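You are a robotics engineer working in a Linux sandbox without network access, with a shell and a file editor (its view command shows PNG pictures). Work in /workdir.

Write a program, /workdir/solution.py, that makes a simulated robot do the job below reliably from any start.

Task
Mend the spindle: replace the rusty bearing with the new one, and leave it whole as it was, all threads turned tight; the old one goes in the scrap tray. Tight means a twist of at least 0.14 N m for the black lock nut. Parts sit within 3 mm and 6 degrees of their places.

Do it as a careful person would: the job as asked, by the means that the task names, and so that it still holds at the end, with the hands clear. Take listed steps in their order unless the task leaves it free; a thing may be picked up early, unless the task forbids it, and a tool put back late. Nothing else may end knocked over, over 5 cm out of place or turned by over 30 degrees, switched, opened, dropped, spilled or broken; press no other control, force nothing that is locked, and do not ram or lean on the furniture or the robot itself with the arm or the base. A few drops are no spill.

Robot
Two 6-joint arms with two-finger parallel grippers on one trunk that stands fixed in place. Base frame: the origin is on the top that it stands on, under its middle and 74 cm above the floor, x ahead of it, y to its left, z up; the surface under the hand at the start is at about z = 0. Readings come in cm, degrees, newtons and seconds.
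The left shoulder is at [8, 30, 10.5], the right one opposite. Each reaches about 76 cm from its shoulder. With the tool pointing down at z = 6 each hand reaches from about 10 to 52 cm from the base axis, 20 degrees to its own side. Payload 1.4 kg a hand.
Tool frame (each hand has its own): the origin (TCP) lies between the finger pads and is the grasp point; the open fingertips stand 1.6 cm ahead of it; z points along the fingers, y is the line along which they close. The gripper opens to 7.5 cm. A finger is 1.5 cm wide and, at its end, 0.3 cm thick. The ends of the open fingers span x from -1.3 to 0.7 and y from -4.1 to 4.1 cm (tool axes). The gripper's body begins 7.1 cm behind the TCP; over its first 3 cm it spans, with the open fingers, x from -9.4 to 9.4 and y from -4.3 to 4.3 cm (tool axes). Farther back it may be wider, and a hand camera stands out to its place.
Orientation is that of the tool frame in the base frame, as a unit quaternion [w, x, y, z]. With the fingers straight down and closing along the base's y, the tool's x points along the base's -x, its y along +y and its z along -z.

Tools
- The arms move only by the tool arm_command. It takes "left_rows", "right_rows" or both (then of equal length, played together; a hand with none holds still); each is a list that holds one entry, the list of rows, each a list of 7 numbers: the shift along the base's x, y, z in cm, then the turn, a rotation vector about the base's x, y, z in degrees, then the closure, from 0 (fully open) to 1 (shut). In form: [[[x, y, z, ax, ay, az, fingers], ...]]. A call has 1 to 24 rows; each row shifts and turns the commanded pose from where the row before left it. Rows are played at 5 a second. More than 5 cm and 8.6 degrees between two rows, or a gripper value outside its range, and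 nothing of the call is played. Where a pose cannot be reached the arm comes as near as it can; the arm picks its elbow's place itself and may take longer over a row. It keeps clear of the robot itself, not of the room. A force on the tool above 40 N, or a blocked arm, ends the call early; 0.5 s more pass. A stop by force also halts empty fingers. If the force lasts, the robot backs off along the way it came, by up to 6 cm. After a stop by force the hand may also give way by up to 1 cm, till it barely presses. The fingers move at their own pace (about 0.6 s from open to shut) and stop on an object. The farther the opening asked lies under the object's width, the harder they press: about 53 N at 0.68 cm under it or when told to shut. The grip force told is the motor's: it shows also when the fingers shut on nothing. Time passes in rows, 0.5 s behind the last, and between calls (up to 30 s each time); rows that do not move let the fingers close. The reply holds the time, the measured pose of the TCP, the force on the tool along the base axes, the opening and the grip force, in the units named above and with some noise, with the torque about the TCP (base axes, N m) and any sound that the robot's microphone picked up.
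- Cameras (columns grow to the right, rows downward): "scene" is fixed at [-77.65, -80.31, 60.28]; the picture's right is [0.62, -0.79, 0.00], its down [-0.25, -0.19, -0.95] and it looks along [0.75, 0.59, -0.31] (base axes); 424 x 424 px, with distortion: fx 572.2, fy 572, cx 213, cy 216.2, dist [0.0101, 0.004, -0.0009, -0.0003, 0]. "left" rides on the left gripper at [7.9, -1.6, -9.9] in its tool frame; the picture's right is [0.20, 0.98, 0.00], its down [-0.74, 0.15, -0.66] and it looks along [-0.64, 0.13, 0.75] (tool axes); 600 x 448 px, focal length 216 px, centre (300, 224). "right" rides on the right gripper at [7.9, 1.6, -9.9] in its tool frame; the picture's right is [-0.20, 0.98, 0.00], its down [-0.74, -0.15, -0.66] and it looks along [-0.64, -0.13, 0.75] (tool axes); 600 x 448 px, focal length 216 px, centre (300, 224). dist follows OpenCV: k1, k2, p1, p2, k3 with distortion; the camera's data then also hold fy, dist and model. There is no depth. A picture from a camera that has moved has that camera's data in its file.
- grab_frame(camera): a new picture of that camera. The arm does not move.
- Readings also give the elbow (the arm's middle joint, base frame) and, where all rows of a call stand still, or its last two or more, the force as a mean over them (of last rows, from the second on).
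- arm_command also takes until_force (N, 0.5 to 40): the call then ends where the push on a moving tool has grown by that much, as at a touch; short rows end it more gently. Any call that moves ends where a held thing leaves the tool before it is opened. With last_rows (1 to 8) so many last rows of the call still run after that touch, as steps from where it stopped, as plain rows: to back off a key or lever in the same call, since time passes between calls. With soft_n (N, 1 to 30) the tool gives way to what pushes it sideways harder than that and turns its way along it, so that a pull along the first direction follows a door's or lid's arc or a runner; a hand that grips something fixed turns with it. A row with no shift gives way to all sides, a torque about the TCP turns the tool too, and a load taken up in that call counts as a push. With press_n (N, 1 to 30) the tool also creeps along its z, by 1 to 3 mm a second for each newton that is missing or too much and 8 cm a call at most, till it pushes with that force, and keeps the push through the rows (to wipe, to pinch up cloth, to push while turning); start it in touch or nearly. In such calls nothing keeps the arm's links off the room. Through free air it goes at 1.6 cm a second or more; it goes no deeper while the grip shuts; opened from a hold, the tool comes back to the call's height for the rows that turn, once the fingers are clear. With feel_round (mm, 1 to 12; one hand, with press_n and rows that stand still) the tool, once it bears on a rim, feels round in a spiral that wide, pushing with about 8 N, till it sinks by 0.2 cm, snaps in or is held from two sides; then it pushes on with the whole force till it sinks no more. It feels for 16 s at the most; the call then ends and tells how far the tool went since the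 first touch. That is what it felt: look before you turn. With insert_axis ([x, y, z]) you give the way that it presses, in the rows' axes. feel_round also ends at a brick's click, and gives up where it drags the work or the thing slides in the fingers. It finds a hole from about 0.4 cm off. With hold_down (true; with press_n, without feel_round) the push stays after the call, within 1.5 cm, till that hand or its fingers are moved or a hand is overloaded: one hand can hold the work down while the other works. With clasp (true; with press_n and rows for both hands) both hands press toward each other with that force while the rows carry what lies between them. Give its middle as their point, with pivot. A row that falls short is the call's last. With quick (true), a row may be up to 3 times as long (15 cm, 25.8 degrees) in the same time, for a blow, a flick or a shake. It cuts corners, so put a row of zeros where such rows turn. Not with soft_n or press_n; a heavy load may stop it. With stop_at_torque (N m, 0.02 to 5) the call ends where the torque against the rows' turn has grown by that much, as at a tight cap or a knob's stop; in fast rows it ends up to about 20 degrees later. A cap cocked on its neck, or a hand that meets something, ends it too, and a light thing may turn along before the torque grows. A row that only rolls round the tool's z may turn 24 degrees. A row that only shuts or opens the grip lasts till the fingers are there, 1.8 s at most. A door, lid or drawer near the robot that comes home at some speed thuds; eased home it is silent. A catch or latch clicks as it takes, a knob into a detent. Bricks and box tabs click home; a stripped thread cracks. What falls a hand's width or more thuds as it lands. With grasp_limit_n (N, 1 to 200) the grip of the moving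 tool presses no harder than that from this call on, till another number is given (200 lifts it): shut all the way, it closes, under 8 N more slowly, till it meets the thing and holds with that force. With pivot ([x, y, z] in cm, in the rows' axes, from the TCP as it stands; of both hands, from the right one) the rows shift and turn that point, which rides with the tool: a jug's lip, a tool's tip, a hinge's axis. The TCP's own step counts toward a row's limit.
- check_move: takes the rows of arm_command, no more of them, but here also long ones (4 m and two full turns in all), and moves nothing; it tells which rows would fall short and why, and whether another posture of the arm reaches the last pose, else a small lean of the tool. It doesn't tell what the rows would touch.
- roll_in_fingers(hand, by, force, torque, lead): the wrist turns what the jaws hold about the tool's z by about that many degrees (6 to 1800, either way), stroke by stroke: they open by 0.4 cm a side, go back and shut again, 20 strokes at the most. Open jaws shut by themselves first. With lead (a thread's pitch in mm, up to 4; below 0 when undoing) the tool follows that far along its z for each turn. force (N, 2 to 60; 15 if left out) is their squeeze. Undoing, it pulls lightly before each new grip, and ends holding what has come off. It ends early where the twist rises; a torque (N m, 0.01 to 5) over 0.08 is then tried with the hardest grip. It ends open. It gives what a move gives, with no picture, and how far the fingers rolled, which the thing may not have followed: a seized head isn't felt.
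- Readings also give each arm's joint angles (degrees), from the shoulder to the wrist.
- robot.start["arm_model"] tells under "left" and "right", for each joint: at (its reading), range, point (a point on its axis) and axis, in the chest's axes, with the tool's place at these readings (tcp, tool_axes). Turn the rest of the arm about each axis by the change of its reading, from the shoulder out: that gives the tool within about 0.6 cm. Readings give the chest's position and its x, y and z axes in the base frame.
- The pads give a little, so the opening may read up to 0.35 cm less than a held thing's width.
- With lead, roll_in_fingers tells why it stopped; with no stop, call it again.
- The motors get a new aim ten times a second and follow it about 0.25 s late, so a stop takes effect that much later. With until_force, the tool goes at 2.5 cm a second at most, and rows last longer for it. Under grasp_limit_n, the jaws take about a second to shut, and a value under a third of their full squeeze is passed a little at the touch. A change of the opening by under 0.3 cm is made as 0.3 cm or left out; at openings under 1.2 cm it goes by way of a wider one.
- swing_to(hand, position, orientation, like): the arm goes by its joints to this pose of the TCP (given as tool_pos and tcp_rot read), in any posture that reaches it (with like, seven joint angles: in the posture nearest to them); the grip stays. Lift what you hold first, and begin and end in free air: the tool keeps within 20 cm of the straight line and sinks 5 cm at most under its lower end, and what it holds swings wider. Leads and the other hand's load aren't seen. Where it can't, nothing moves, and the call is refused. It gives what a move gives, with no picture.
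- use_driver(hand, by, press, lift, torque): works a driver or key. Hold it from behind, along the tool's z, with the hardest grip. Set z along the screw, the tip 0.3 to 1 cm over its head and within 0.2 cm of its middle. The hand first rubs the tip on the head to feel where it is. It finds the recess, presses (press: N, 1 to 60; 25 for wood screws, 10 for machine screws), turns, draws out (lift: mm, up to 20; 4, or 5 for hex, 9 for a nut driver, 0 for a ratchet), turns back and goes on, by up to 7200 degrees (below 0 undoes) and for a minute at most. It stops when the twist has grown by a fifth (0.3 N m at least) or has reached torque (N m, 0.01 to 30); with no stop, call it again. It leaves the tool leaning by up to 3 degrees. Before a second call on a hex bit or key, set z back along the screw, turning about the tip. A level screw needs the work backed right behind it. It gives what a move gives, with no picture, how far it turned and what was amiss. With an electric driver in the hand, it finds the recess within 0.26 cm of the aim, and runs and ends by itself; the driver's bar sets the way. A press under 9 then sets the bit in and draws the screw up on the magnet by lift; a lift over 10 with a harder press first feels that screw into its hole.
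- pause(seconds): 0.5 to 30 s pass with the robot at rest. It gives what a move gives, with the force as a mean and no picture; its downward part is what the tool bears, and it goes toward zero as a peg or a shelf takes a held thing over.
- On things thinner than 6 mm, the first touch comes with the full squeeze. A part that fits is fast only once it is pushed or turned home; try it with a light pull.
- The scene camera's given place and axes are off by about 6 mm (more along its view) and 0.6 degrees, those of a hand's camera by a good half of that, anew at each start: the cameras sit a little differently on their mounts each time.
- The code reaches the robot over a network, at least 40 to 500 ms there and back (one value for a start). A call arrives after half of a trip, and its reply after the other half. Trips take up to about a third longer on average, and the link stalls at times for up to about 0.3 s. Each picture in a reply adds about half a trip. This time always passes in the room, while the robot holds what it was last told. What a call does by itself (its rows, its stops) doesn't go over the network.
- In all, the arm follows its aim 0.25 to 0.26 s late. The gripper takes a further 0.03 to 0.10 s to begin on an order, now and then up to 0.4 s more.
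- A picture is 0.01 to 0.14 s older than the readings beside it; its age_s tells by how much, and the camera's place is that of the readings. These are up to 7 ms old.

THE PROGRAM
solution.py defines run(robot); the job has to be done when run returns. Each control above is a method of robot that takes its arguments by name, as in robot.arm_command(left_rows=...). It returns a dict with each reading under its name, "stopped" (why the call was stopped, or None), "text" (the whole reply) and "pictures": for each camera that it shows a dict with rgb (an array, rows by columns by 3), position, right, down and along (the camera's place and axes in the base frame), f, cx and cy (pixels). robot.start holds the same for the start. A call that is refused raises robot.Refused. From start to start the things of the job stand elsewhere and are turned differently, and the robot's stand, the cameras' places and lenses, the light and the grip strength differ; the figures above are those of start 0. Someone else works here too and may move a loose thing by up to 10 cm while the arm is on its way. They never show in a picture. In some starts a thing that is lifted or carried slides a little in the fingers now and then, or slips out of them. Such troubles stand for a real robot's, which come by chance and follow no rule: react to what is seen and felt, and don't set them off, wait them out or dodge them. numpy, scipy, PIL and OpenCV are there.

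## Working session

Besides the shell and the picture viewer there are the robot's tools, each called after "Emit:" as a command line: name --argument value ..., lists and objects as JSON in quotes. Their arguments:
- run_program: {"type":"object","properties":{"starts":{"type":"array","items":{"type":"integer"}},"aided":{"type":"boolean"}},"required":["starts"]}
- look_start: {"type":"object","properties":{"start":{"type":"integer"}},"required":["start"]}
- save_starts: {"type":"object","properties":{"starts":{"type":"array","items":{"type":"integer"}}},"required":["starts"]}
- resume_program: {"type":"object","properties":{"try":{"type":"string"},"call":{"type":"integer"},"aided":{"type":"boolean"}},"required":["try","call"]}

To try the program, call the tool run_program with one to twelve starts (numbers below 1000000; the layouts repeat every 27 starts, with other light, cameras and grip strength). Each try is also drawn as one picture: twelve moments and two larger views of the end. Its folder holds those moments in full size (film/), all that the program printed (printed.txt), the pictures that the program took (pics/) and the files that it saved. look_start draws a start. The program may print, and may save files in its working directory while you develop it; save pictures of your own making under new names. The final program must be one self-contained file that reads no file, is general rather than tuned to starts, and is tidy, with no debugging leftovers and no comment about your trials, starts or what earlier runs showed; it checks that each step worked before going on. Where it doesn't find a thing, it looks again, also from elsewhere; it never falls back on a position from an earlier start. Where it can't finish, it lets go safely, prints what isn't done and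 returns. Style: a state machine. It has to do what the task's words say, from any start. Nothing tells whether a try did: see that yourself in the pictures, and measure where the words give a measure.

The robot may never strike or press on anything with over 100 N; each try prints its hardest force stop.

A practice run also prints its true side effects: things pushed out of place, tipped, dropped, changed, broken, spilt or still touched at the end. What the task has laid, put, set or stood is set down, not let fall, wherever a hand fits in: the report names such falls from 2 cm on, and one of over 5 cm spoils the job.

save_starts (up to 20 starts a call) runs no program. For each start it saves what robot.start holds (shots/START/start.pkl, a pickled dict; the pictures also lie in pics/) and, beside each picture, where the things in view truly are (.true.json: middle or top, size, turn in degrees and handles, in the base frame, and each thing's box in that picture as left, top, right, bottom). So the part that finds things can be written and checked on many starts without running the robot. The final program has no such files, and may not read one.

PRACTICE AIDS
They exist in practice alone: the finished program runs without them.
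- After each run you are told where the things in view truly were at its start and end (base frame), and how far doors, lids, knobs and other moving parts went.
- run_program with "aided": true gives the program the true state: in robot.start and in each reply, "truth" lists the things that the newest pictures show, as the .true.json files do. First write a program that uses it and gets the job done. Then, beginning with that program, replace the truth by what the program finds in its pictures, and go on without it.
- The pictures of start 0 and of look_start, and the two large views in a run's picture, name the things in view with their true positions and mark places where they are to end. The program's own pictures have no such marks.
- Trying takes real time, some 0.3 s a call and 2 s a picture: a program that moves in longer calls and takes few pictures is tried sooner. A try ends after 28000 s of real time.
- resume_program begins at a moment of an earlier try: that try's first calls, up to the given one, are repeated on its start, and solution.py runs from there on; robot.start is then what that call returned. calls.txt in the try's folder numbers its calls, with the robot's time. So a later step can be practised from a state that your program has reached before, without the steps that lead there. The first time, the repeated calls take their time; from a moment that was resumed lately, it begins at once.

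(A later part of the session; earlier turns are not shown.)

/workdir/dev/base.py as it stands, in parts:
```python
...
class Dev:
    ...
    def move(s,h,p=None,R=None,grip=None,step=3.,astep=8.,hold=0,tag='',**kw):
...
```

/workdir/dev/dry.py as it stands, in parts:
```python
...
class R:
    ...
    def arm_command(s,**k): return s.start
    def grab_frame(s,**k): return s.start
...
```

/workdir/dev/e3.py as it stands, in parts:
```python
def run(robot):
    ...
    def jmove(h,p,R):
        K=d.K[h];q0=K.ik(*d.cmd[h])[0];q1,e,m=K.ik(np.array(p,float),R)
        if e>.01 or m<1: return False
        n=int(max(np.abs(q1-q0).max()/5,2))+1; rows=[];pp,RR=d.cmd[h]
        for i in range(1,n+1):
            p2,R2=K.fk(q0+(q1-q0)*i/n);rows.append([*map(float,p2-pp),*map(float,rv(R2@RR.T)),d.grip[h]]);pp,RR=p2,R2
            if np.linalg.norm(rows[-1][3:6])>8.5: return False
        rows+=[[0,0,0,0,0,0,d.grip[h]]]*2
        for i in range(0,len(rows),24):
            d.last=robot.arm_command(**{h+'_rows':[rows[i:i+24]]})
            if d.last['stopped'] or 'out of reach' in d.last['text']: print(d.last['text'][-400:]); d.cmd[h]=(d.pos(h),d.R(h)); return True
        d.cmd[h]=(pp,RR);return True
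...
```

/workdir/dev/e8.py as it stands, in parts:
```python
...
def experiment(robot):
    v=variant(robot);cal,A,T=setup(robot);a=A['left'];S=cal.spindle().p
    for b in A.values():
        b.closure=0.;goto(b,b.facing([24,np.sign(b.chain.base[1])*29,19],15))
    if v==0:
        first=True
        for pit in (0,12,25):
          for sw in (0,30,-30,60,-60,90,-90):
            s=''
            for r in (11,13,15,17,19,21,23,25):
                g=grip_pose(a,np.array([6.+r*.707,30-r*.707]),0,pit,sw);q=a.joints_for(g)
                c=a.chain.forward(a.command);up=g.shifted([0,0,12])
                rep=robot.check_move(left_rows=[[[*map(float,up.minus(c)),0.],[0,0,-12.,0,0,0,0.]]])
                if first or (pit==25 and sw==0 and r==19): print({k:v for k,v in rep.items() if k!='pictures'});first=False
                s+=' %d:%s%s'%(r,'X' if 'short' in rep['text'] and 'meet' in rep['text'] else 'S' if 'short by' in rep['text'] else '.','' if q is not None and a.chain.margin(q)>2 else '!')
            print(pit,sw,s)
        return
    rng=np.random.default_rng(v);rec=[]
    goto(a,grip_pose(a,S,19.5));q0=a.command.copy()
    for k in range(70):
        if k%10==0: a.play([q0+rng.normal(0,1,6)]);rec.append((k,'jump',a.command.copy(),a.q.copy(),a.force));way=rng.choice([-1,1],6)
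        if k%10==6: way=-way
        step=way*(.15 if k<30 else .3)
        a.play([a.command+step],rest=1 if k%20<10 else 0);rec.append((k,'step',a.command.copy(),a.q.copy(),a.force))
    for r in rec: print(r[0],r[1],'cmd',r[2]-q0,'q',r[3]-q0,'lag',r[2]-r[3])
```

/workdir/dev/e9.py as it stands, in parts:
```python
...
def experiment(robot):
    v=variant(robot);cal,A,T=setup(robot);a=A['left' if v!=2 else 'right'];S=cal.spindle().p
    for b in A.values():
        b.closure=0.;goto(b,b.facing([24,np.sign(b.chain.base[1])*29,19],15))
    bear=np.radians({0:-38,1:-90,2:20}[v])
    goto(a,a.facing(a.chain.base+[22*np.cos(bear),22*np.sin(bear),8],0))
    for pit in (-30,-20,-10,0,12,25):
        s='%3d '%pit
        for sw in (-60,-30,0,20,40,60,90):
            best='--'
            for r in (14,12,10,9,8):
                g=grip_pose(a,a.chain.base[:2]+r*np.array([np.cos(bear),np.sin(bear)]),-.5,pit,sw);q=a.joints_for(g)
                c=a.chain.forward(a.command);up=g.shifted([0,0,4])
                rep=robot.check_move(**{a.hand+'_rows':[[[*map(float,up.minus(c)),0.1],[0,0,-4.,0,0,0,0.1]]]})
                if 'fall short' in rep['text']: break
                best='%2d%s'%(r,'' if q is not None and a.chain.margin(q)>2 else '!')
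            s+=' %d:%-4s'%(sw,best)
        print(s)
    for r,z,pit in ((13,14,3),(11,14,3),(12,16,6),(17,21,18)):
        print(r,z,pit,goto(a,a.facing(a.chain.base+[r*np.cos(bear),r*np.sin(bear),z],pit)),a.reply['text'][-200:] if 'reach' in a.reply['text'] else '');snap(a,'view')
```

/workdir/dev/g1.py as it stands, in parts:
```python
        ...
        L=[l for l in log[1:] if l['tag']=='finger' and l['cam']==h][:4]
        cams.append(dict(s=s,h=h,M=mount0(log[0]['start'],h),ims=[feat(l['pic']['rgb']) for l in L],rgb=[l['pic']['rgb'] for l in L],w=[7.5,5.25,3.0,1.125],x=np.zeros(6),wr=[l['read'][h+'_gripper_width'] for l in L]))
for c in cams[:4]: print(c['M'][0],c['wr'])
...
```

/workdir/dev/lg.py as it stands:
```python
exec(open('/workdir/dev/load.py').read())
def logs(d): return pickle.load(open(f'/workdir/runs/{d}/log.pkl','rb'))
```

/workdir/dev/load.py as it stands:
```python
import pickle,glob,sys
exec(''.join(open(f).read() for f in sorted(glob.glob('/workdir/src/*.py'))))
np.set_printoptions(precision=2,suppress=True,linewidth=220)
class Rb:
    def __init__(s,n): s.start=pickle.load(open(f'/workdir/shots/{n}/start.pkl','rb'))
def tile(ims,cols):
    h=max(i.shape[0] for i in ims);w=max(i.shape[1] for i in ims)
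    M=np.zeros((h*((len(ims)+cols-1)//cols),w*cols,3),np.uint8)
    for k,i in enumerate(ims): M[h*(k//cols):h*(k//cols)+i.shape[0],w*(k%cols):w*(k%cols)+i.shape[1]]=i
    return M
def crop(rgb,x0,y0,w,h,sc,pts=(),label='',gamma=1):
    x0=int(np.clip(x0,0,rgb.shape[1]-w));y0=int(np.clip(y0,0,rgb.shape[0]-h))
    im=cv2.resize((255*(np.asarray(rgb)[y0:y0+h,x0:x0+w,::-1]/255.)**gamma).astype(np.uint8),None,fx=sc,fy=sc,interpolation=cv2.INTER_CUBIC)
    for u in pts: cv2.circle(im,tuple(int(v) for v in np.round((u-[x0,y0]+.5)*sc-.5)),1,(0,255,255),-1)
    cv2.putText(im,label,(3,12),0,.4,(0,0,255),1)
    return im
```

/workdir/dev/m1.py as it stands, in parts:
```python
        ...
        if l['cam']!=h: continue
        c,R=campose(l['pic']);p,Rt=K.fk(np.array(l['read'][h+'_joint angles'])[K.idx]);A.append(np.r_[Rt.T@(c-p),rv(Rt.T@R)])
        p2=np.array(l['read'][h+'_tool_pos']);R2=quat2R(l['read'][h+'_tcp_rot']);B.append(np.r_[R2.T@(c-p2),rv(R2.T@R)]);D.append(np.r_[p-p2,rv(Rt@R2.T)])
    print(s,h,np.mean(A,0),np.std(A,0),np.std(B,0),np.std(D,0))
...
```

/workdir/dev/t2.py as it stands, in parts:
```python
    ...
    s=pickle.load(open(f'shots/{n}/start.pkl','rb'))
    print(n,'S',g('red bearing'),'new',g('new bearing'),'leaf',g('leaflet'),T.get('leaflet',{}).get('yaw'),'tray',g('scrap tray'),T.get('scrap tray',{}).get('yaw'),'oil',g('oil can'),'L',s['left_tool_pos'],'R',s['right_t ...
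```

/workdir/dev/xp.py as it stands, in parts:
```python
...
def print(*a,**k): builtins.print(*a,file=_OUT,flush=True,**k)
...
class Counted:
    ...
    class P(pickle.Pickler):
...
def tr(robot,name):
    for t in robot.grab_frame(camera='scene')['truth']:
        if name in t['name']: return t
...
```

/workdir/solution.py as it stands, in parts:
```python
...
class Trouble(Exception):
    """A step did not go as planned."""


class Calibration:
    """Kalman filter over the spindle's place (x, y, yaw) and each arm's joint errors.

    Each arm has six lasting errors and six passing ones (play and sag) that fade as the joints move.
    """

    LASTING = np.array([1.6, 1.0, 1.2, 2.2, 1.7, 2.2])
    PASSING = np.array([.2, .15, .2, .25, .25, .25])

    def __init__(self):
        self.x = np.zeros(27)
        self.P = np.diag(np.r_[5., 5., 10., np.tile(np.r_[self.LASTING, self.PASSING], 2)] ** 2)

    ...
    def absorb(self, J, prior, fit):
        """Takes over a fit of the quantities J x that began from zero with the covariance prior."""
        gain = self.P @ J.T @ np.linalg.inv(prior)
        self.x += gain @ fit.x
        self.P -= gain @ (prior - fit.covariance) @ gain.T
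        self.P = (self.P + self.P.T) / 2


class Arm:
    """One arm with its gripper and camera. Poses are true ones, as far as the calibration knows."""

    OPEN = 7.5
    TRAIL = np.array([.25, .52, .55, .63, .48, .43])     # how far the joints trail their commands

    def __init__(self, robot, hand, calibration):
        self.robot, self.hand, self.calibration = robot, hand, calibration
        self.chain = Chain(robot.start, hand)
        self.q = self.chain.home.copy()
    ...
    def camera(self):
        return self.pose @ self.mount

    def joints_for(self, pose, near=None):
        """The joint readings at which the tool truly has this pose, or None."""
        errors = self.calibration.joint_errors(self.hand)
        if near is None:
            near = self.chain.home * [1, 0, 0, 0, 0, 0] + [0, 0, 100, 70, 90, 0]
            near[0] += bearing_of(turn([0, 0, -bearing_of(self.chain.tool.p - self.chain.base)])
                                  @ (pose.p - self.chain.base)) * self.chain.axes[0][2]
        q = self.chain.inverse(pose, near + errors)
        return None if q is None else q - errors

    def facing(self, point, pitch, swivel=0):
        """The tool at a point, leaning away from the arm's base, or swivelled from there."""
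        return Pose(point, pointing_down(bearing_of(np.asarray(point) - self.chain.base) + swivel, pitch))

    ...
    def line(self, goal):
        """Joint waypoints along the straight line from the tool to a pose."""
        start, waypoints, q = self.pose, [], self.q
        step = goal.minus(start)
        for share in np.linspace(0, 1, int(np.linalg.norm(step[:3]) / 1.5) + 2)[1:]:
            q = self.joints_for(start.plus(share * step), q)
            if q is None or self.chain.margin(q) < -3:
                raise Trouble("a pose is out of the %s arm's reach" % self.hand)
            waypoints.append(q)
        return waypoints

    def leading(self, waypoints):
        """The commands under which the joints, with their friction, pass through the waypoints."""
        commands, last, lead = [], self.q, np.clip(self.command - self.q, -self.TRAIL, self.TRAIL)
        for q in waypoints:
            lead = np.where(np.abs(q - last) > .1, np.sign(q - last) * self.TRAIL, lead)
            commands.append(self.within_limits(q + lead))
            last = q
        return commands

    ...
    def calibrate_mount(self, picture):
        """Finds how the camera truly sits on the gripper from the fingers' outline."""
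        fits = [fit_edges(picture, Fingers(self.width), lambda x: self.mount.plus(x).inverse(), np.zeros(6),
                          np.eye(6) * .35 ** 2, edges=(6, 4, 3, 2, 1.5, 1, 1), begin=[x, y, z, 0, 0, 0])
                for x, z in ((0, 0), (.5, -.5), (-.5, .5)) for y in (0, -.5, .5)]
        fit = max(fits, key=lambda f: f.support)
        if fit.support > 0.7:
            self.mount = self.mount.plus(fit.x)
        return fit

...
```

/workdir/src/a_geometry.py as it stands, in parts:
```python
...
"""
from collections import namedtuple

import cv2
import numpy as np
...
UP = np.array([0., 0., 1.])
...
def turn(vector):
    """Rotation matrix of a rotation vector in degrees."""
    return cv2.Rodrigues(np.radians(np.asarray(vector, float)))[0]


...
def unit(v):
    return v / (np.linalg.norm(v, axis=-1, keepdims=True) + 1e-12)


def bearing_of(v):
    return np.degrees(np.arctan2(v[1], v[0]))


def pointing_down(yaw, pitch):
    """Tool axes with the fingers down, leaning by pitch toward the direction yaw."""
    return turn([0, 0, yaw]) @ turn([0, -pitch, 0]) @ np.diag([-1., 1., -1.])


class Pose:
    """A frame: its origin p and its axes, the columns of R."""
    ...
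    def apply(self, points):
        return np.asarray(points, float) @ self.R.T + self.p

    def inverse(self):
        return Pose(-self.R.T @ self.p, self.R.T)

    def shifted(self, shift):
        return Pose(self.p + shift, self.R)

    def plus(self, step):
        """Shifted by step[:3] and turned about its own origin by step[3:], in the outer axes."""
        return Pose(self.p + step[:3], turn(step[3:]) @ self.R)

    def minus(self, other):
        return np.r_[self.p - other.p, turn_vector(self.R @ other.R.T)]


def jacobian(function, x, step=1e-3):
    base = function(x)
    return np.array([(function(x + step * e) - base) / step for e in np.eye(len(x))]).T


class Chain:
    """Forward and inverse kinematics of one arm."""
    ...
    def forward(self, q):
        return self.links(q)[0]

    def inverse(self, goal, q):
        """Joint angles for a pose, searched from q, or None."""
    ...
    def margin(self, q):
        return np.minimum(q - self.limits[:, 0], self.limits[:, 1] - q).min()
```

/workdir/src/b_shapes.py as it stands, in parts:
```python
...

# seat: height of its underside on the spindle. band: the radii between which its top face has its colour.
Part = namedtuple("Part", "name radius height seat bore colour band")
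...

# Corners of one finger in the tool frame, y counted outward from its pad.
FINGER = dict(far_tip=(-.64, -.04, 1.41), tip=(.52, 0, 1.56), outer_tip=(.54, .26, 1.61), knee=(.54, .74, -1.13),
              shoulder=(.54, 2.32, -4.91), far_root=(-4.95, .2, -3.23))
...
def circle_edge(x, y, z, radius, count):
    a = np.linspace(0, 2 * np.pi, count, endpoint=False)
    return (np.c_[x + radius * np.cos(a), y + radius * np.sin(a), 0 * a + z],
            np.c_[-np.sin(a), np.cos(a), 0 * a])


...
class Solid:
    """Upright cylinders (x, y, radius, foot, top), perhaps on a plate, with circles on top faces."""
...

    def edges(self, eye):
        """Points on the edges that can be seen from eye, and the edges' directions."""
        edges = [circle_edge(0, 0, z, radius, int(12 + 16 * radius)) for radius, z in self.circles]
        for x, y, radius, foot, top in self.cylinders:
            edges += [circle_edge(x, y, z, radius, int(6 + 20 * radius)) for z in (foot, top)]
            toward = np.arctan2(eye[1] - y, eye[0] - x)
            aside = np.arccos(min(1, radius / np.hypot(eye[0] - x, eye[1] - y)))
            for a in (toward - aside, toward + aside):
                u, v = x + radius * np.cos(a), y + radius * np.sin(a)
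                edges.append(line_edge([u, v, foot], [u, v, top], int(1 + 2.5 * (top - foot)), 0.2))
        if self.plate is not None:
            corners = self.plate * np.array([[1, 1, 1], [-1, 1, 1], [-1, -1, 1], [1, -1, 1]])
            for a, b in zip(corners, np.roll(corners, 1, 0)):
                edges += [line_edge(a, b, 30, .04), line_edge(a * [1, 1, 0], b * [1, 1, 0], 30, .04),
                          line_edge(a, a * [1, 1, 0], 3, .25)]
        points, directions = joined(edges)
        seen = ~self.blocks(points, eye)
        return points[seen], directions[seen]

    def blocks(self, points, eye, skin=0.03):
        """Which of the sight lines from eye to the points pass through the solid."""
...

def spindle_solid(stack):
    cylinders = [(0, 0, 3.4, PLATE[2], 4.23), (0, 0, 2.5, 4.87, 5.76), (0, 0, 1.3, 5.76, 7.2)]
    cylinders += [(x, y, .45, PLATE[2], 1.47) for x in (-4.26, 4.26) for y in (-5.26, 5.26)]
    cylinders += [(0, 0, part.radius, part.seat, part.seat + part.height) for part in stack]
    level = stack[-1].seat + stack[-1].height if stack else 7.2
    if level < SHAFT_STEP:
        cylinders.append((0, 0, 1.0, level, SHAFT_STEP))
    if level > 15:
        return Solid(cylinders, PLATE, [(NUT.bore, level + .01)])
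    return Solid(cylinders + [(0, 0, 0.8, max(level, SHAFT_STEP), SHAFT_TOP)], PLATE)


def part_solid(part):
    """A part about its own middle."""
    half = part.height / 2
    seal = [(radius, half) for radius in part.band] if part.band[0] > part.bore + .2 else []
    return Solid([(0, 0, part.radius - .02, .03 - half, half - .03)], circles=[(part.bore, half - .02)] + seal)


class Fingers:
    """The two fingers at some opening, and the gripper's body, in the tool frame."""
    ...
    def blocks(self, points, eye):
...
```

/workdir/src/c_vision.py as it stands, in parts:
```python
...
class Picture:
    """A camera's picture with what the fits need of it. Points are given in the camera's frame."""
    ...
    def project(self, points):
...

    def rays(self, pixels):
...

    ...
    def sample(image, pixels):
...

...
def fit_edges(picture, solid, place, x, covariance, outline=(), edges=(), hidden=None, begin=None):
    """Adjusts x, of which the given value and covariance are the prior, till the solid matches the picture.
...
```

```bash
cd /workdir; cp -r src src_old; python3 - <<'E'
import re
a=open('src/a_geometry.py').read()
a=a.replace('''from collections import namedtuple

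''','''from collections import Counter, namedtuple
from functools import cached_property
from itertools import product

''')
a=a.replace('''def pointing_down(''','''def span(a, b):
    """The distance between two points, seen from above."""
    return np.hypot(a[..., 0] - b[..., 0], a[..., 1] - b[..., 1])


def at_height(point, z):
    return np.array([point[0], point[1], z], float)


def lattice(*axes):
    return np.stack(np.meshgrid(*axes, indexing="ij"), -1).reshape(-1, len(axes)).astype(float)


def within(reach, step):
    return step * np.arange(-int(reach / step), int(reach / step) + 1)


def pointing_down(''')
open('src/a_geometry.py','w').write(a)

b=open('src/b_shapes.py').read()
i,j=b.index('# seat: height'),b.index('# Corners of one finger')
b=b[:i]+'''# seat: the height of its underside on the spindle. band: the radii between which its top face has its colour.
# gap: how far above its underside the fingertips hold it.
Part = namedtuple("Part", "name radius height seat bore colour band gap")
RUSTY = Part("rusty bearing", 2.35, 1.4, 7.2, 1.02, "black", (1.42, 1.98), .5)
NEW = Part("new bearing", 2.35, 1.4, 7.2, 1.02, "blue", (1.42, 1.98), .45)
SLEEVE = Part("spacer sleeve", 1.5, 1.4, 8.6, 1.04, "grey", (1.1, 1.45), .25)
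RED = Part("red bearing", 2.1, 1.2, 10.0, 1.02, "red", (1.42, 1.73), .1)
FLINGER = Part("flinger ring", 2.5, 0.9, 11.2, 1.04, "black", (1.1, 2.45), .05)
PULLEY = Part("toothed pulley", 2.3, 1.6, 12.1, 1.04, "grey", (1.1, 2.25), .35)
COLLAR = Part("thrust collar", 1.6, 0.8, 13.7, 1.04, "brass", (1.1, 1.55), .05)
NUT = Part("lock nut", 1.88, 1.2, 14.6, 0.84, "black", (0.9, 1.8), .1)
MENDED = [NEW, SLEEVE, RED, FLINGER, PULLEY, COLLAR, NUT]
COLOURS = dict(bench=(78, 110, 100), blue=(29, 70, 140), red=(115, 32, 28), brass=(130, 115, 68),
               black=(32, 34, 37), grey=(98, 110, 118))
SHAFT_STEP, SHAFT_TOP = 14.4, 16.0
THREAD_PITCH, THREAD_LENGTH = .15, .9
PLATE = np.array([5.2, 6.24, 1.07])              # half length, half width and height
TRAY, TRAY_FLOOR = np.array([5.5, 7., 3.]), .4

'''+b[j:]
i,j=b.index('def spindle_solid'),b.index('def part_solid')
b=b[:i]+'''def spindle_solid(stack, rise=0):
    """The spindle with some parts on it, the last of them by rise above its seat."""
    cylinders = [(0, 0, 3.4, PLATE[2], 4.23), (0, 0, 2.5, 4.87, 5.76), (0, 0, 1.3, 5.76, 7.2)]
    cylinders += [(x, y, .45, PLATE[2], 1.47) for x in (-4.26, 4.26) for y in (-5.26, 5.26)]
    level = cylinders[2][4]
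    for part in stack:
        foot = part.seat + (rise if part is stack[-1] else 0)
        level = foot + part.height
        cylinders.append((0, 0, part.radius, foot, level))
    if level < SHAFT_STEP:
        cylinders.append((0, 0, 1.0, level, SHAFT_STEP))
    if level > 15:
        return Solid(cylinders, PLATE, [(stack[-1].bore, level + .01)])
    return Solid(cylinders + [(0, 0, 0.8, max(level, SHAFT_STEP), SHAFT_TOP)], PLATE)


'''+b[j:]
b=b.replace('''    def edges(self, eye):
        place = lambda''','''    def skin(self):
        """Points all over the fingers, the body and the wrist."""
        body = lattice(np.linspace(-9.4, 9.4, 13), np.linspace(-4.3, 4.3, 7), [-7.1])
        wrist = [circle_edge(0, 0, z, 5, 16)[0] for z in (-11, -14, -17, -20)]
        return np.vstack([self.edges()[0], body] + wrist)

    def edges(self, eye=None):
        place = lambda''')
open('src/b_shapes.py','w').write(b)

c=open('src/c_vision.py').read()
c+='''

class View(Picture):
    """A hand camera's picture, with where the camera stood and what the hand hid of it."""

    def __init__(self, data, camera, mount, width, load=None):
        super().__init__(data)
        self.camera, self.mount, self.fingers, self.load = camera, mount, Fingers(width), load

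    def behind_fingers(self, points):
        return self.fingers.blocks(self.mount.apply(points), self.mount.p)

    def behind_hand(self, points):
        hidden = self.behind_fingers(points)
        if self.load:
            part, to_part = self.load.part, self.load.pose.inverse() @ self.mount
            wrapping = Solid([(0, 0, part.radius + .25, -part.height / 2 - .25, part.height / 2 + .25)])
            hidden |= wrapping.blocks(to_part.apply(points), to_part.p)
        return hidden

    @cached_property
    def uncovered(self):
        """1 at the pixels that the hand leaves free, else 0."""
        columns, rows = (np.arange(2, size, 4) for size in self.size)
        free = ~self.behind_hand(40 * self.rays(lattice(columns, rows))).reshape(len(columns), len(rows)).T
        free = cv2.erode(free.astype(np.uint8), np.ones((3, 3)))
        return cv2.resize(free, tuple(map(int, self.size)), interpolation=cv2.INTER_NEAREST)

    @cached_property
    def balanced(self):
        """The picture's colours as they would be in the usual light."""
        bench = self.rgb[self.bench > .9]
        return self.rgb * (COLOURS["bench"] / np.median(bench, 0) if len(bench) > 500 else 1)

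    @cached_property
    def grain(self):
        """The direction of the edge at each pixel, as a doubled angle's cosine and sine."""
        x, y = (cv2.Sobel(self.channels, cv2.CV_32F, *order, ksize=3) / 8 for order in ((1, 0), (0, 1)))
        xx, yy, xy = (cv2.GaussianBlur(v.sum(2), (0, 0), .7) for v in (x * x, y * y, x * y))
        return np.dstack([xx - yy, 2 * xy]) / (xx + yy + 9)[..., None]

    def evidence(self, points, likeness):
        """From 1 to -1: whether these points of the base frame look like something. 0 where they are unseen."""
        seen = np.pad((2 * likeness - 1) * self.uncovered, 1)
        pixels = np.clip(np.rint(self.project(self.camera.inverse().apply(points))) + 1, 0, self.size + 1).astype(int)
        return seen[pixels[..., 1], pixels[..., 0]]

    def likely_places(self, inside, outside, likeness, cell, yaws=(0,), count=3):
        """Places (x, y, yaw) of a thing that shows at the points inside, with bench at the points outside."""
        steps = within(1.8 * self.camera.p[2], cell)
        places = lattice(steps, steps, [0]) + at_height(self.camera.p, 0)
        places = places[self.evidence(places + inside.mean(0), np.ones_like(likeness)) > 0]
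        scores = np.array([sum(weight * self.evidence(places[:, None] + points @ turn(UP * yaw).T, image).mean(1)
                               for points, image, weight in ((inside, likeness, 1), (outside, self.bench, 1.5)))
                           for yaw in yaws])
        best_yaws, scores, found = np.array(yaws)[scores.argmax(0)], scores.max(0), []
        while len(found) < count and len(places) and scores.max() > .6:
            best = scores.argmax()
            found.append(np.r_[places[best, :2], best_yaws[best]])
            scores[span(places, places[best]) < 4 * cell] = 0
        return found

    def rate(self, solid, frame, centres, hidden):
        """How well the picture's edges run along a solid's, for each of some nearby places of it.

        frame is the pose, in the camera's frame, of the axes that the solid and its centres are given in.
        """
        centres = frame.apply(centres)
        middle = centres.mean(0)
        points, directions = (v @ frame.R.T for v in solid.edges(-frame.R.T @ middle))
        shown = ~hidden(points + middle) & self.inside(self.project(points + middle))
        if shown.mean() < .3:
            return np.zeros(len(centres))
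        points, directions = points[shown], directions[shown]
        x, y = unit(self.project(middle + points + .01 * directions) - self.project(middle + points)).T
        pixels = self.project(centres[:, None] + points).astype(np.float32)
        grain = cv2.remap(self.grain, pixels[..., 0], pixels[..., 1], cv2.INTER_LINEAR)
        return (grain * np.c_[y * y - x * x, -2 * x * y]).sum(2).mean(1)

    def has_colour(self, part, place):
        """Whether the top face of a part lying there would have the part's colour."""
        points = circle_edge(*place[:2], place[2] + part.height, np.mean(part.band), 36)[0]
        points = self.camera.inverse().apply(points)
        pixels = self.project(points[~self.behind_hand(points)])
        if self.inside(pixels).sum() < 6:
            return False
        seen = np.median(self.sample(self.balanced.astype(np.float32), pixels[self.inside(pixels)][None])[0], 0)
        ratios = {name: np.log((seen.clip(0) + 15) / np.add(colour, 15)) for name, colour in COLOURS.items()}
        misses = {name: np.hypot(np.linalg.norm(r - r.mean()), .3 * r.mean()) for name, r in ratios.items()}
        return misses[part.colour] < min(misses.values()) + .12

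    def match_part(self, part, place, reach, heights=within(.6, .3)):
        """Where a part lies flat near a place (the middle of its underside), or None."""
        solid, frame, middle = part_solid(part), self.camera.inverse(), UP * part.height / 2
        places = place + lattice(within(reach, .12), within(reach, .12), heights)
        scores = self.rate(solid, frame, places + middle, self.behind_hand)
        best = places[scores.argmax()]
        if scores.max() < .3:
            return None
        fit = fit_edges(self, solid, lambda x: frame @ Pose(x + middle), at_height(best, place[2]),
                        np.diag([1, 1, .3]) ** 2, (), (1.5, 1.2, 1, 1), self.behind_hand, best)
        return fit.x if fit.support > .45 and self.has_colour(part, fit.x) else None

    def search_part(self, part, taken):
        """Where a part lies anywhere in the picture, leaving out the places taken by others, or None."""
        face = circle_edge(0, 0, part.height, np.mean(part.band), 12)[0]
        around = circle_edge(0, 0, part.height / 2, part.radius + 1.3, 16)[0]
        for place in self.likely_places(face, around, 1 - self.bench, .5, count=16):
            if all(span(place, other) > 2.5 for other in taken):
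                found = self.match_part(part, at_height(place, 0), 1.2, np.arange(-.6, 1.3, .3))
                if found is not None:
                    return found
        return None

    def spindle_places(self):
        """Places (x, y, yaw) where the spindle may stand."""
        inside = np.vstack([lattice(*np.outer(PLATE[:2] - 1, [-1, 0, 1]), [1]), lattice([0], [0], range(3, 15))])
        rim = lattice(*np.outer(PLATE[:2] + 1.3, [-1, -.5, 0, .5, 1]), [.5])
        rim = rim[(np.abs(rim[:, :2]) > PLATE[:2]).any(1)]
        outside = np.vstack([rim] + [circle_edge(0, 0, z, 4.5, 8)[0] for z in (9, 12)])
        return self.likely_places(inside, outside, 1 - self.bench, 1., range(-90, 90, 15))

    def find_tray(self):
        """The pose of the red tray, or None."""
        red = (self.balanced[..., 0] > 1.3 * self.balanced[..., 1:].max(2) + 10).astype(np.float32)
        inside = lattice(*np.outer(TRAY[:2] - 1, np.linspace(-1, 1, 5)), [2])
        outside = lattice(*np.outer(TRAY[:2] + 2.5, np.linspace(-1, 1, 5)), [1.5])
        outside = outside[(np.abs(outside[:, :2]) > TRAY[:2]).any(1)]
        pose_of = lambda x: Pose([x[0], x[1], 0], turn(UP * x[2]))
        for place in self.likely_places(inside, outside, red, 1., range(-90, 90, 15), 2):
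            fit = fit_edges(self, Solid([], TRAY), lambda x: self.camera.inverse() @ pose_of(x), place,
                            np.diag([2, 2, 12]) ** 2, (16, 12, 8, 6, 4, 4), (), self.behind_hand)
            if fit.support > .3 and self.evidence(pose_of(fit.x).apply(inside), red).mean() > .4:
                return pose_of(fit.x)
        return None
'''
open('src/c_vision.py','w').write(c)
E
cat > src/d_arm.py <<'E'


# -------------------------------------------------------------------------------------- arms

class Trouble(Exception):
    """A step did not go as planned."""


class Calibration:
    """Kalman filter over the spindle's place (x, y, yaw) and each arm's joint errors.

    Each arm has six lasting errors and six passing ones (play and sag) that fade as the joints move.
    """

    LASTING = np.array([1.6, 1.0, 1.2, 2.2, 1.7, 2.2])
    PASSING = np.array([.2, .15, .2, .25, .25, .25])

    def __init__(self):
        self.x = np.zeros(27)
        self.P = np.diag(np.r_[3., 3., 10., np.tile(np.r_[self.LASTING, self.PASSING], 2)] ** 2)

    @staticmethod
    def first(hand):
        return 3 if hand == "left" else 15

    def joint_errors(self, hand, x=None):
        first = self.first(hand)
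        return (self.x if x is None else x)[first:first + 12].reshape(2, 6).sum(0)

    def spindle(self, x=None):
        x = self.x if x is None else x
        return Pose([x[0], x[1], 0], turn([0, 0, x[2]]))

    def joints_moved(self, hand, change):
        index = self.first(hand) + 6 + np.arange(6)
        kept = np.exp(-np.abs(change) / np.array([1., 8., 8., 8., 1., 1.]) - .02)
        self.x[index] *= kept
        self.P[index] *= kept[:, None]
        self.P[:, index] *= kept
        self.P[index, index] += (1 - kept ** 2) * self.PASSING ** 2

    def absorb(self, J, prior, fit):
        """Takes over a fit of the quantities J x that began from zero with the covariance prior."""
        gain = self.P @ J.T @ np.linalg.inv(prior)
        self.x += gain @ fit.x
        self.P -= gain @ (prior - fit.covariance) @ gain.T
        self.P = (self.P + self.P.T) / 2


class Load(namedtuple("Load", "part pose")):
    """A part in the fingers, with the pose of its middle in the tool frame."""

    @property
    def pitch(self):
        """The tool's lean at which the part is level."""
        return np.degrees(np.arctan2(-self.pose.R[0, 2], -self.pose.R[2, 2]))


class Arm:
    """One arm with its gripper and camera. Poses are true ones, as far as the calibration knows."""

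    OPEN = 7.5
    TRAIL = np.array([.25, .52, .55, .63, .48, .43])     # how far the joints trail their commands
    HIGH = 19.3                                          # the height at which a held part clears the shaft
    NEAR = (17., 21.)                                    # the reaches between which the arm swings round

    def __init__(self, robot, hand, calibration):
        self.robot, self.hand, self.calibration = robot, hand, calibration
        self.chain = Chain(robot.start, hand)
        self.side = np.sign(self.chain.base[1])
        self.q = self.chain.home.copy()
        self.take_readings(robot.start)
        self.command, self.opening, self.load = self.q.copy(), self.width, None
        self.mount = self.chain.tool.inverse() @ Picture(robot.start["pictures"][hand]).told_pose
        self.mount_known = False
        self.calibrate_mount(Picture(robot.start["pictures"][hand]))

    # where it is

    def take_readings(self, reply):
        w, x, y, z = reply[self.hand + "_tcp_rot"]
        read = Pose(reply[self.hand + "_tool_pos"], Rotation.from_quat([x, y, z, w]).as_matrix())
        joints = np.delete(np.array(reply[self.hand + "_joint angles"], float), 2)
        q = self.chain.inverse(read, joints)
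        q = joints if q is None else q
        self.calibration.joints_moved(self.hand, q - self.q)
        self.q, self.width = q, reply[self.hand + "_gripper_width"]

    def pose_at(self, q, x=None):
        return self.chain.forward(q + self.calibration.joint_errors(self.hand, x))

    @property
    def pose(self):
        return self.pose_at(self.q)

    @property
    def load_place(self):
        """Where the middle of the held part's underside is."""
        return (self.pose @ self.load.pose).apply(-UP * self.load.part.height / 2)

    def bearing(self, point):
        return bearing_of(point - self.chain.base)

    def reach(self, point):
        return span(point, self.chain.base)

    def swivel(self):
        """How far the tool is turned about the vertical from facing away from the arm's base."""
        pose = self.pose
        return (bearing_of(pose.R[:, 1]) - 90 - self.bearing(pose.p) + 180) % 360 - 180

    # poses

    def point(self, reach, bearing, z):
        return self.chain.base + turn(UP * bearing) @ [reach, 0, z]

    def facing(self, point, pitch, swivel=0):
        """The tool at a point, leaning away from the arm's base, or swivelled from there."""
        return Pose(point, pointing_down(self.bearing(point) + swivel, pitch))

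    def gripping(self, place, gap, pitch, swivel=0):
        """The tool round a ring that lies at a place, with the fingertips by gap above it."""
        R = self.facing(place, pitch, swivel).R
        lowest = min((R @ FINGER[corner])[2] for corner in ("outer_tip", "far_tip"))
        return Pose(place - at_height(R @ [.01 * pitch - .15, 0, 1.45], lowest - gap), R)

    def placing(self, place, swivel=0):
        """The tool such that the held part lies level at a place."""
        R = self.facing(place, self.load.pitch, swivel).R
        return Pose(place + UP * self.load.part.height / 2 - R @ self.load.pose.p, R)

    def joints_for(self, pose, near=None):
        """The joint readings at which the tool truly has this pose, or None."""
        errors = self.calibration.joint_errors(self.hand)
        if near is None:
            near = self.chain.home * [1, 0, 0, 0, 0, 0] + [0, 0, 100, 60, 90, 0]
            near[0] += (self.bearing(pose.p) - self.bearing(self.chain.tool.p)) * self.chain.axes[0][2]
        q = self.chain.inverse(pose, near + errors)
        return None if q is None else q - errors

    def route(self, stops):
        """Joint waypoints through some poses: straight in height and reach, round about the arm's base.

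        Where the wrist cannot bend far enough, the tool leans outward instead.
        """
        sector = lambda bearing: Pose(self.chain.base, turn(UP * bearing))
        waypoints, q, last = [], self.q, self.pose
        for goal in stops:
            a, b = self.bearing(last.p), self.bearing(goal.p)
            start = sector(a).inverse() @ last
            step = (sector(b).inverse() @ goal).minus(start)
            count = max(np.linalg.norm(step[:3]) / 1.5, np.linalg.norm(step[3:]) / 10, abs(b - a) / 6)
            for share in np.linspace(0, 1, int(count) + 2)[1:]:
                frame = sector(a + share * (b - a))
                pose = frame @ start.plus(share * step)
                for _ in range(8):
                    q = self.joints_for(pose, q)
                    if q is None or q[3] < self.chain.limits[3, 1]:
                        break
                    pose = pose.plus(np.r_[0, 0, 0, (self.chain.limits[3, 1] - .5 - q[3]) * frame.R[:, 1]])
                if q is None or self.chain.margin(q) < -4:
                    raise Trouble("a pose is out of the %s arm's reach" % self.hand)
                waypoints.append(q)
            last = goal
        return waypoints

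    def stops_to(self, goal):
        """The way to a pose above everything on the bench: up, in, round, out and down."""
        def raised(pose, farthest=np.inf):
            reach = np.clip(self.reach(pose.p), self.NEAR[0], farthest)
            return Pose(self.point(reach, self.bearing(pose.p), max(pose.p[2], self.HIGH)), pose.R)

        start = self.pose
        if span(start.p, goal.p) < 3 and min(start.p[2], goal.p[2]) > 3.5:
            return [goal]
        ends = [[pose.shifted(UP * np.clip(self.HIGH - pose.p[2], 0, 3)), raised(pose)] for pose in (start, goal)]
        swings = abs(self.bearing(start.p) - self.bearing(goal.p)) > 15
        middle = [raised(pose, self.NEAR[1]) for pose in (start, goal) if swings]
        return ends[0] + middle + ends[1][::-1] + [goal]

    def can_reach(self, goal):
        """Whether the tool can come down to a pose, with a little to spare, and not meet the robot itself."""
        q = self.joints_for(goal)
        if q is None or self.chain.margin(q) < 2 or q[2] < 25:
            return False
        spare = goal.shifted(-.5 * UP - .5 * unit(at_height(goal.p - self.chain.base, 0)))
        try:
            path = self.route(self.stops_to(goal.shifted(3 * UP)) + [spare])
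        except Trouble:
            return False
        rows = self.rows([path[int(i)] for i in np.linspace(0, len(path) - 1, 20)], split=False)
        return "fall short" not in self.robot.check_move(**{self.hand + "_rows": [rows]})["text"]

    # moves

    def rows(self, path, split=True, longest=1):
        """The rows that take the commanded pose through the joint commands of a path."""
        poses, rows = [self.chain.forward(q) for q in [self.command] + list(path)], []
        for a, b in zip(poses, poses[1:]):
            step = b.minus(a)
            count = 1 + split * int(max(np.linalg.norm(step[:3]) / 4.9, np.linalg.norm(step[3:]) / 8.5) / longest)
            rows += [[*map(float, step / count), float(np.clip(1 - self.opening / self.OPEN, 0, 1))]] * count
        return rows

    def play(self, path, rest=1, **options):
        """Sends the joint commands of a path. Tells whether all of it was played."""
        path = list(path) or [self.command]
        rows = self.rows(path + path[-1:] * rest, longest=3 if options.get("quick") else 1)
        for first in range(0, len(rows), 24):
            reply = self.robot.arm_command(**{self.hand + "_rows": [rows[first:first + 24]]}, **options)
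            self.take_readings(reply)
            if reply["stopped"] or "out of reach" in reply["text"]:
                self.command = self.q.copy()
                return False
        self.command = path[-1]
        return True

    def leading(self, waypoints):
        """The commands under which the joints, with their friction, pass through the waypoints."""
        commands, last, lead = [], self.q, np.clip(self.command - self.q, -2 * self.TRAIL, 2 * self.TRAIL)
        for q in waypoints:
            way = np.where(np.abs(q - last) > .07, np.sign(q - last), 0)
            usual = (way * lead < .6 * self.TRAIL) | (np.abs(q - self.q) > 6)
            lead = np.where((way != 0) & usual, way * self.TRAIL * .9, lead)
            commands.append(np.clip(q + lead, self.chain.limits[:, 0] + .1, self.chain.limits[:, 1] - .1))
            last = np.where(way != 0, q, last)
        return commands

    def paced(self, commands, pace):
        """The same way in rows of about pace cm, shorter at both ends."""
        commands = np.array([self.command] + commands)
        poses = [self.chain.forward(q) for q in commands]
        steps = np.array([b.minus(a) for a, b in zip(poses, poses[1:])])
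        lengths = np.maximum(np.linalg.norm(steps[:, :3], axis=1) / pace, np.linalg.norm(steps[:, 3:], axis=1) / 7.5)
        marks = np.r_[0, np.cumsum(lengths + 1e-6)]
        ramp = np.minimum(*(np.arange(1, int(marks[-1]) + 4)[::way] / 3 for way in (1, -1))).clip(None, 1)
        times = np.cumsum(ramp) * marks[-1] / ramp.sum()
        return list(np.array([np.interp(times, marks, joint) for joint in commands.T]).T)

    def slide(self, *stops, pace=2., **options):
        """Moves through some poses. Tells whether it got to the last one."""
        return self.play(self.paced(self.leading(self.route(stops)), pace), **options)

    def travel(self, goal):
        if not self.slide(*self.stops_to(goal), pace=3.2):
            raise Trouble("the %s arm was stopped on its way" % self.hand)
        self.command = self.q + np.clip(self.command - self.q, -1.7 * self.TRAIL, 1.7 * self.TRAIL)

    def settle(self, goal, aside=.1, upward=.15, tries=4):
        """Nudges the joints till the tool stands at a pose, within so much aside and upward."""
        for _ in range(tries):
            if span(goal.p, self.pose.p) < aside and abs(goal.p[2] - self.pose.p[2]) < upward:
                break
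            self.play(self.leading(self.route([goal])))

    def twist(self, point, swivel, climb=0., step=22., **options):
        """Turns the upright tool about a point to a swivel. The fingers first take their new opening."""
        start = self.swivel()
        shares = np.linspace(0, 1, int(abs(swivel - start) / step) + 2)[1:]
        waypoints, q = [], self.q
        for share in shares:
            q = self.joints_for(self.facing(point + UP * share * climb, 0, start + share * (swivel - start)), q)
            waypoints.append(q)
        return self.play([self.command] + self.leading(waypoints), quick=True, **options)

    # fingers

    def set_opening(self, width):
        self.opening = min(width, self.OPEN)
        self.play([], rest=2)

    def spans(self, part):
        """Whether the fingers rest on something as wide as this part."""
        return -.62 < self.width - 2 * part.radius < .05

    def grip(self, part, place):
        """Shuts the fingers firmly on a part that lies at a place."""
        self.set_opening(2 * part.radius - 1.1)
        if not self.spans(part):
            self.set_opening(2 * part.radius + 1.4)
            raise Trouble("the fingers missed the " + part.name)
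        pose = self.pose
        level = Pose(place + UP * part.height / 2, turn(UP * (bearing_of(pose.R[:, 1]) - 90)))
        held = pose.inverse() @ level
        self.load = Load(part, Pose(held.p * [1, 0, 1], held.R))

    def release(self, width):
        """Takes the push off and opens the fingers."""
        self.command = self.q + np.clip(self.command - self.q, -.7 * self.TRAIL, .7 * self.TRAIL)
        self.play([], rest=0)
        self.load = None
        self.set_opening(width)

    # camera

    def look(self):
        reply = self.robot.grab_frame(camera=self.hand)
        data = reply["pictures"][self.hand]
        if self.hand + "_tool_pos" in reply:
            self.take_readings(reply)
        if not self.mount_known and not self.load:
            self.calibrate_mount(Picture(data))
        return View(data, self.pose @ self.mount, self.mount, self.width, self.load)

    def calibrate_mount(self, picture):
        """Finds how the camera truly sits on the gripper from the fingers' outline."""
        fits = [fit_edges(picture, Fingers(self.width), lambda x: self.mount.plus(x).inverse(), np.zeros(6),
                          np.eye(6) * .35 ** 2, edges=(6, 4, 3, 2, 1.5, 1, 1), begin=[x, y, z, 0, 0, 0])
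                for x, z in ((0, 0), (.5, -.5), (-.5, .5)) for y in (0, -.5, .5)]
        fit = max(fits, key=lambda f: f.support)
        if fit.support > 0.7:
            self.mount, self.mount_known = self.mount.plus(fit.x), True

    def locate_spindle(self, view, solid):
        """Fits the spindle in the newest view and, if it matches, updates the calibration."""
        calibration = self.calibration
        seen_from = lambda x: calibration.spindle(x).inverse() @ self.pose_at(self.q, x) @ self.mount
        expected = seen_from(calibration.x)
        J = jacobian(lambda x: seen_from(x).minus(expected), calibration.x)
        prior = J @ calibration.P @ J.T + np.diag([.02] * 3 + [.05] * 3) ** 2
        blur = np.sqrt(np.linalg.eigvalsh(prior[3:, 3:]).max())
        outline = (16, 12, 12, 8, 6, 4, 3, 2) if blur > 1 else (5, 3, 2)
        fit = fit_edges(view, solid, lambda x: expected.plus(x).inverse(), np.zeros(6), prior,
                        outline, (1.5, 1.2, 1, 1), view.behind_hand)
        if fit.support < .5:
            return False
        calibration.absorb(J, prior, fit)
        view.camera = self.pose @ self.mount
        return True

    def locate_load(self, view):
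        """Finds how the held part now sits in the fingers. Tells whether it was seen."""
        part, solid = self.load.part, part_solid(self.load.part)
        frame = self.mount.inverse() @ self.load.pose
        shifts, best, begin = lattice(within(1.2, .08), [-.08, 0, .08], within(.9, .08)), 0, None
        for tilt in within(36, 4):
            R = turn([0, tilt, 0])
            scores = view.rate(solid, frame @ Pose(R=R), shifts @ R, view.behind_fingers)
            scores -= .04 * np.linalg.norm(shifts, axis=1) + .002 * abs(tilt)
            if scores.max() > best:
                best, begin = scores.max(), np.r_[shifts[scores.argmax()], tilt]
        if best < .3:
            return False
        moved = lambda x: Pose(x[:3], turn([0, x[3], 0]))
        fit = fit_edges(view, solid, lambda x: frame @ moved(x), np.zeros(4), np.diag([.3, .08, .2, 4]) ** 2,
                        (), (2, 1.5, 1.2, 1, 1), view.behind_fingers, begin)
        if fit.support < .45:
            return False
        self.load = view.load = Load(part, self.load.pose @ moved(fit.x))
        return True
E
cat > dev/q1.py <<'E'
exec(open('/workdir/dev/lg.py').read())
import time
def view(e,load=None): return View(e['pic'],Pose(*e['cam']),Pose(*e['mount']),e['w'],load)
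def T(e,n):
    for t in e['truth']:
        if n in t['name'] and 'centre' in t: return t['centre']
for r in ('014_start0','014_start1','014_start2'):
    for e in logs(r):
        v=view(e);t=time.time();sp=v.spindle_places();t1=time.time();tr=v.find_tray();t2=time.time();nb=v.search_part(NEW,[]);t3=time.time()
        print(r,'S',T(e,'red bearing'),sp,'| tray',T(e,'scrap tray'),tr and (tr.p,bearing_of(tr.R[:,0])),'| new',T(e,'new b'),nb,'%.1f %.1f %.1f'%(t1-t,t2-t1,t3-t2))
E
export OMP_NUM_THREADS=1 OPENBLAS_NUM_THREADS=1; python3 dev/q1.py
```

```text
014_start0 S [14.0, -5.0, 10.6] [array([ 11.6,  30.9, -60. ]), array([ 9.6, 26.9,  0. ]), array([  6.6,  22.9, -45. ])] | tray [21.0, -35.0, 1.5] (array([51.37, 37.3 ,  0.  ]), np.float64(-68.22282047229201)) | new [24.2, 21.0, 0.7] [24.59 21.18 -0.11] 0.1 0.1 0.1
014_start0 S [14.0, -5.0, 10.6] [array([11.04, 31.16,  0.  ]), array([  8.04,  26.16, -75.  ]), array([11.04, 36.16, 60.  ])] | tray [21.0, -35.0, 1.5] None | new [24.2, 21.0, 0.7] [24.52 21.2  -0.12] 0.1 0.1 0.1
014_start0 S [14.0, -5.0, 10.6] [array([ 11.47,  29.81, -60.  ]), array([  8.47,  24.81, -90.  ]), array([13.47, -1.19,  0.  ])] | tray [21.0, -35.0, 1.5] (array([51.64, 37.24,  0.  ]), np.float64(-68.14945679271021)) | new [24.2, 21.0, 0.7] [24.64 21.24 -0.05] 0.1 0.1 0.1
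014_start0 S [14.0, -5.0, 10.6] [array([15.06, -4.35,  0.  ]), array([14.06, -0.35,  0.  ]), array([ 22.06,  22.65, -60.  ])] | tray [21.0, -35.0, 1.5] (array([51.39, 37.49,  0.  ]), np.float64(-66.44525057153395)) | new [24.2, 21.0, 0.7] [24.8  21.17 -0.06] 0.1 0.1 0.1
014_start1 S [14.0, -5.0, 10.6] [array([  3.99,  25.32, -75.  ]), array([ 7.99, 25.32,  0.  ]), array([  7.99,  15.32, -90.  ])] | tray [21.0, -35.0, 1.5] None | new [7.5, 8.2, 0.7] [ 9.6  11.29 -0.61] 0.1 0.1 0.1
014_start1 S [14.0, -5.0, 10.6] [array([  5.95,  26.37, -45.  ]), array([  9.95,  28.37, -90.  ]), array([  9.95,  14.37, -75.  ])] | tray [21.0, -35.0, 1.5] None | new [7.5, 8.2, 0.7] [ 9.95 11.22 -0.73] 0.1 0.1 0.1
014_start1 S [14.0, -5.0, 10.6] [array([  3.95,  25.97, -90.  ]), array([ 7.95, 26.97, 15.  ]), array([3.95, 6.97, 0.  ])] | tray [21.0, -35.0, 1.5] None | new [7.5, 8.2, 0.7] [ 9.82 11.41 -0.69] 0.1 0.1 0.1
014_start1 S [14.0, -5.0, 10.6] [array([15.87,  0.46,  0.  ]), array([  0.87,  -1.54, -30.  ]), array([15.87,  4.46,  0.  ])] | tray [21.0, -35.0, 1.5] None | new [7.5, 8.2, 0.7] [ 8.83 11.59 -0.78] 0.1 0.1 0.1
014_start2 S [14.0, -5.0, 10.6] [array([ 20.76, -38.14, -90.  ]), array([15.76, -5.14,  0.  ]), array([14.76, -9.14,  0.  ])] | tray [21.0, -35.0, 1.5] (array([ 20.48, -34.97,   0.  ]), np.float64(-2.982587008671132)) | new [5.1, 15.5, 0.7] None 0.1 0.1 0.6
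014_start2 S [14.0, -5.0, 10.6] [array([14.79, -7.87, 60.  ]), array([  7.79, -25.87,   0.  ]), array([14.79, -3.87,  0.  ])] | tray [21.0, -35.0, 1.5] (array([ 20.47, -35.1 ,   0.  ]), np.float64(-3.148572709337)) | new [5.1, 15.5, 0.7] None 0.1 0.1 0.6
014_start2 S [14.0, -5.0, 10.6] [array([ 15.5 ,  -4.52, -15.  ]), array([15.5 , -9.52,  0.  ]), array([ 21.5 , -38.52, -90.  ])] | tray [21.0, -35.0, 1.5] (array([ 20.59, -35.01,   0.  ]), np.float64(-3.088636974080493)) | new [5.1, 15.5, 0.7] None 0.1 0.1 0.6
014_start2 S [14.0, -5.0, 10.6] [array([ 16.61,  -3.32, -30.  ]), array([ 19.61, -29.32, -45.  ]), array([ 19.61, -34.32, -75.  ])] | tray [21.0, -35.0, 1.5] (array([ 20.54, -34.41,   0.  ]), np.float64(-3.654851551497843)) | new [5.1, 15.5, 0.7] None 0.1 0.1 0.6
```

```bash
cd /workdir; cat > dev/q2.py <<'E'
exec(open('/workdir/dev/lg.py').read())
def view(e,load=None): return View(e['pic'],Pose(*e['cam']),Pose(*e['mount']),e['w'],load)
ims=[]
E=logs('014_start2')+[logs('014_start0')[3]]+[e for r in('012_start0','012_start12','012_start18') for e in logs(r) if 'rusty' in e['tag'] and e['tag'].split(':')[0] in('carry','left')]
for e in E:
    v=view(e);tr=v.find_tray();pts=[];lab=e['tag']
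    if tr:
        S=Solid([],TRAY);pose=v.camera.inverse()@tr;P,D=S.edges(pose.inverse().p);pts=v.project(pose.apply(P))
        f=fit_edges(v,S,lambda x:v.camera.inverse()@tr.plus(np.r_[x[0],x[1],0,0,0,x[2]]),np.zeros(3),np.eye(3),(4,),(),v.behind_hand)
        print(lab,tr.p,f.support,f.count,[t['centre'] for t in e['truth'] if t['name']=='scrap tray'])
    ims.append(crop(e['pic']['rgb'],0,0,600,448,.8,pts,lab))
cv2.imwrite('/tmp/a.png',tile(ims,4))
E
export OMP_NUM_THREADS=1 OPENBLAS_NUM_THREADS=1; python3 dev/q2.py
```

```text
view [ 20.48 -34.97   0.  ] 0.8490566037735849 159 [[21.0, -35.0, 1.5]]
view [ 20.47 -35.1    0.  ] 0.8951612903225806 124 [[21.0, -35.0, 1.5]]
view [ 20.59 -35.01   0.  ] 0.8301886792452831 159 [[21.0, -35.0, 1.5]]
view [ 20.54 -34.41   0.  ] 0.9801980198019802 101 [[21.0, -35.0, 1.5]]
view [51.39 37.49  0.  ] 0.3769230769230769 130 [[21.0, -35.0, 1.5]]
carry:rusty bearing [ 21.25 -35.59   0.  ] 0.5242718446601942 103 [[21.0, -35.0, 1.5]]
left:rusty bearing [ 21.21 -35.6    0.  ] 0.6633663366336634 101 [[21.0, -35.0, 1.5]]
carry:rusty bearing [ 21.86 -24.1    0.  ] 0.42201834862385323 109 [[21.0, -25.0, 1.5]]
left:rusty bearing [ 21.84 -24.05   0.  ] 0.43243243243243246 111 [[21.0, -25.0, 1.5]]
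carry:rusty bearing [ 21.37 -35.14   0.  ] 0.6226415094339622 106 [[21.0, -35.0, 1.5]]
left:rusty bearing [ 21.34 -35.17   0.  ] 0.7184466019417476 103 [[21.0, -35.0, 1.5]]
```

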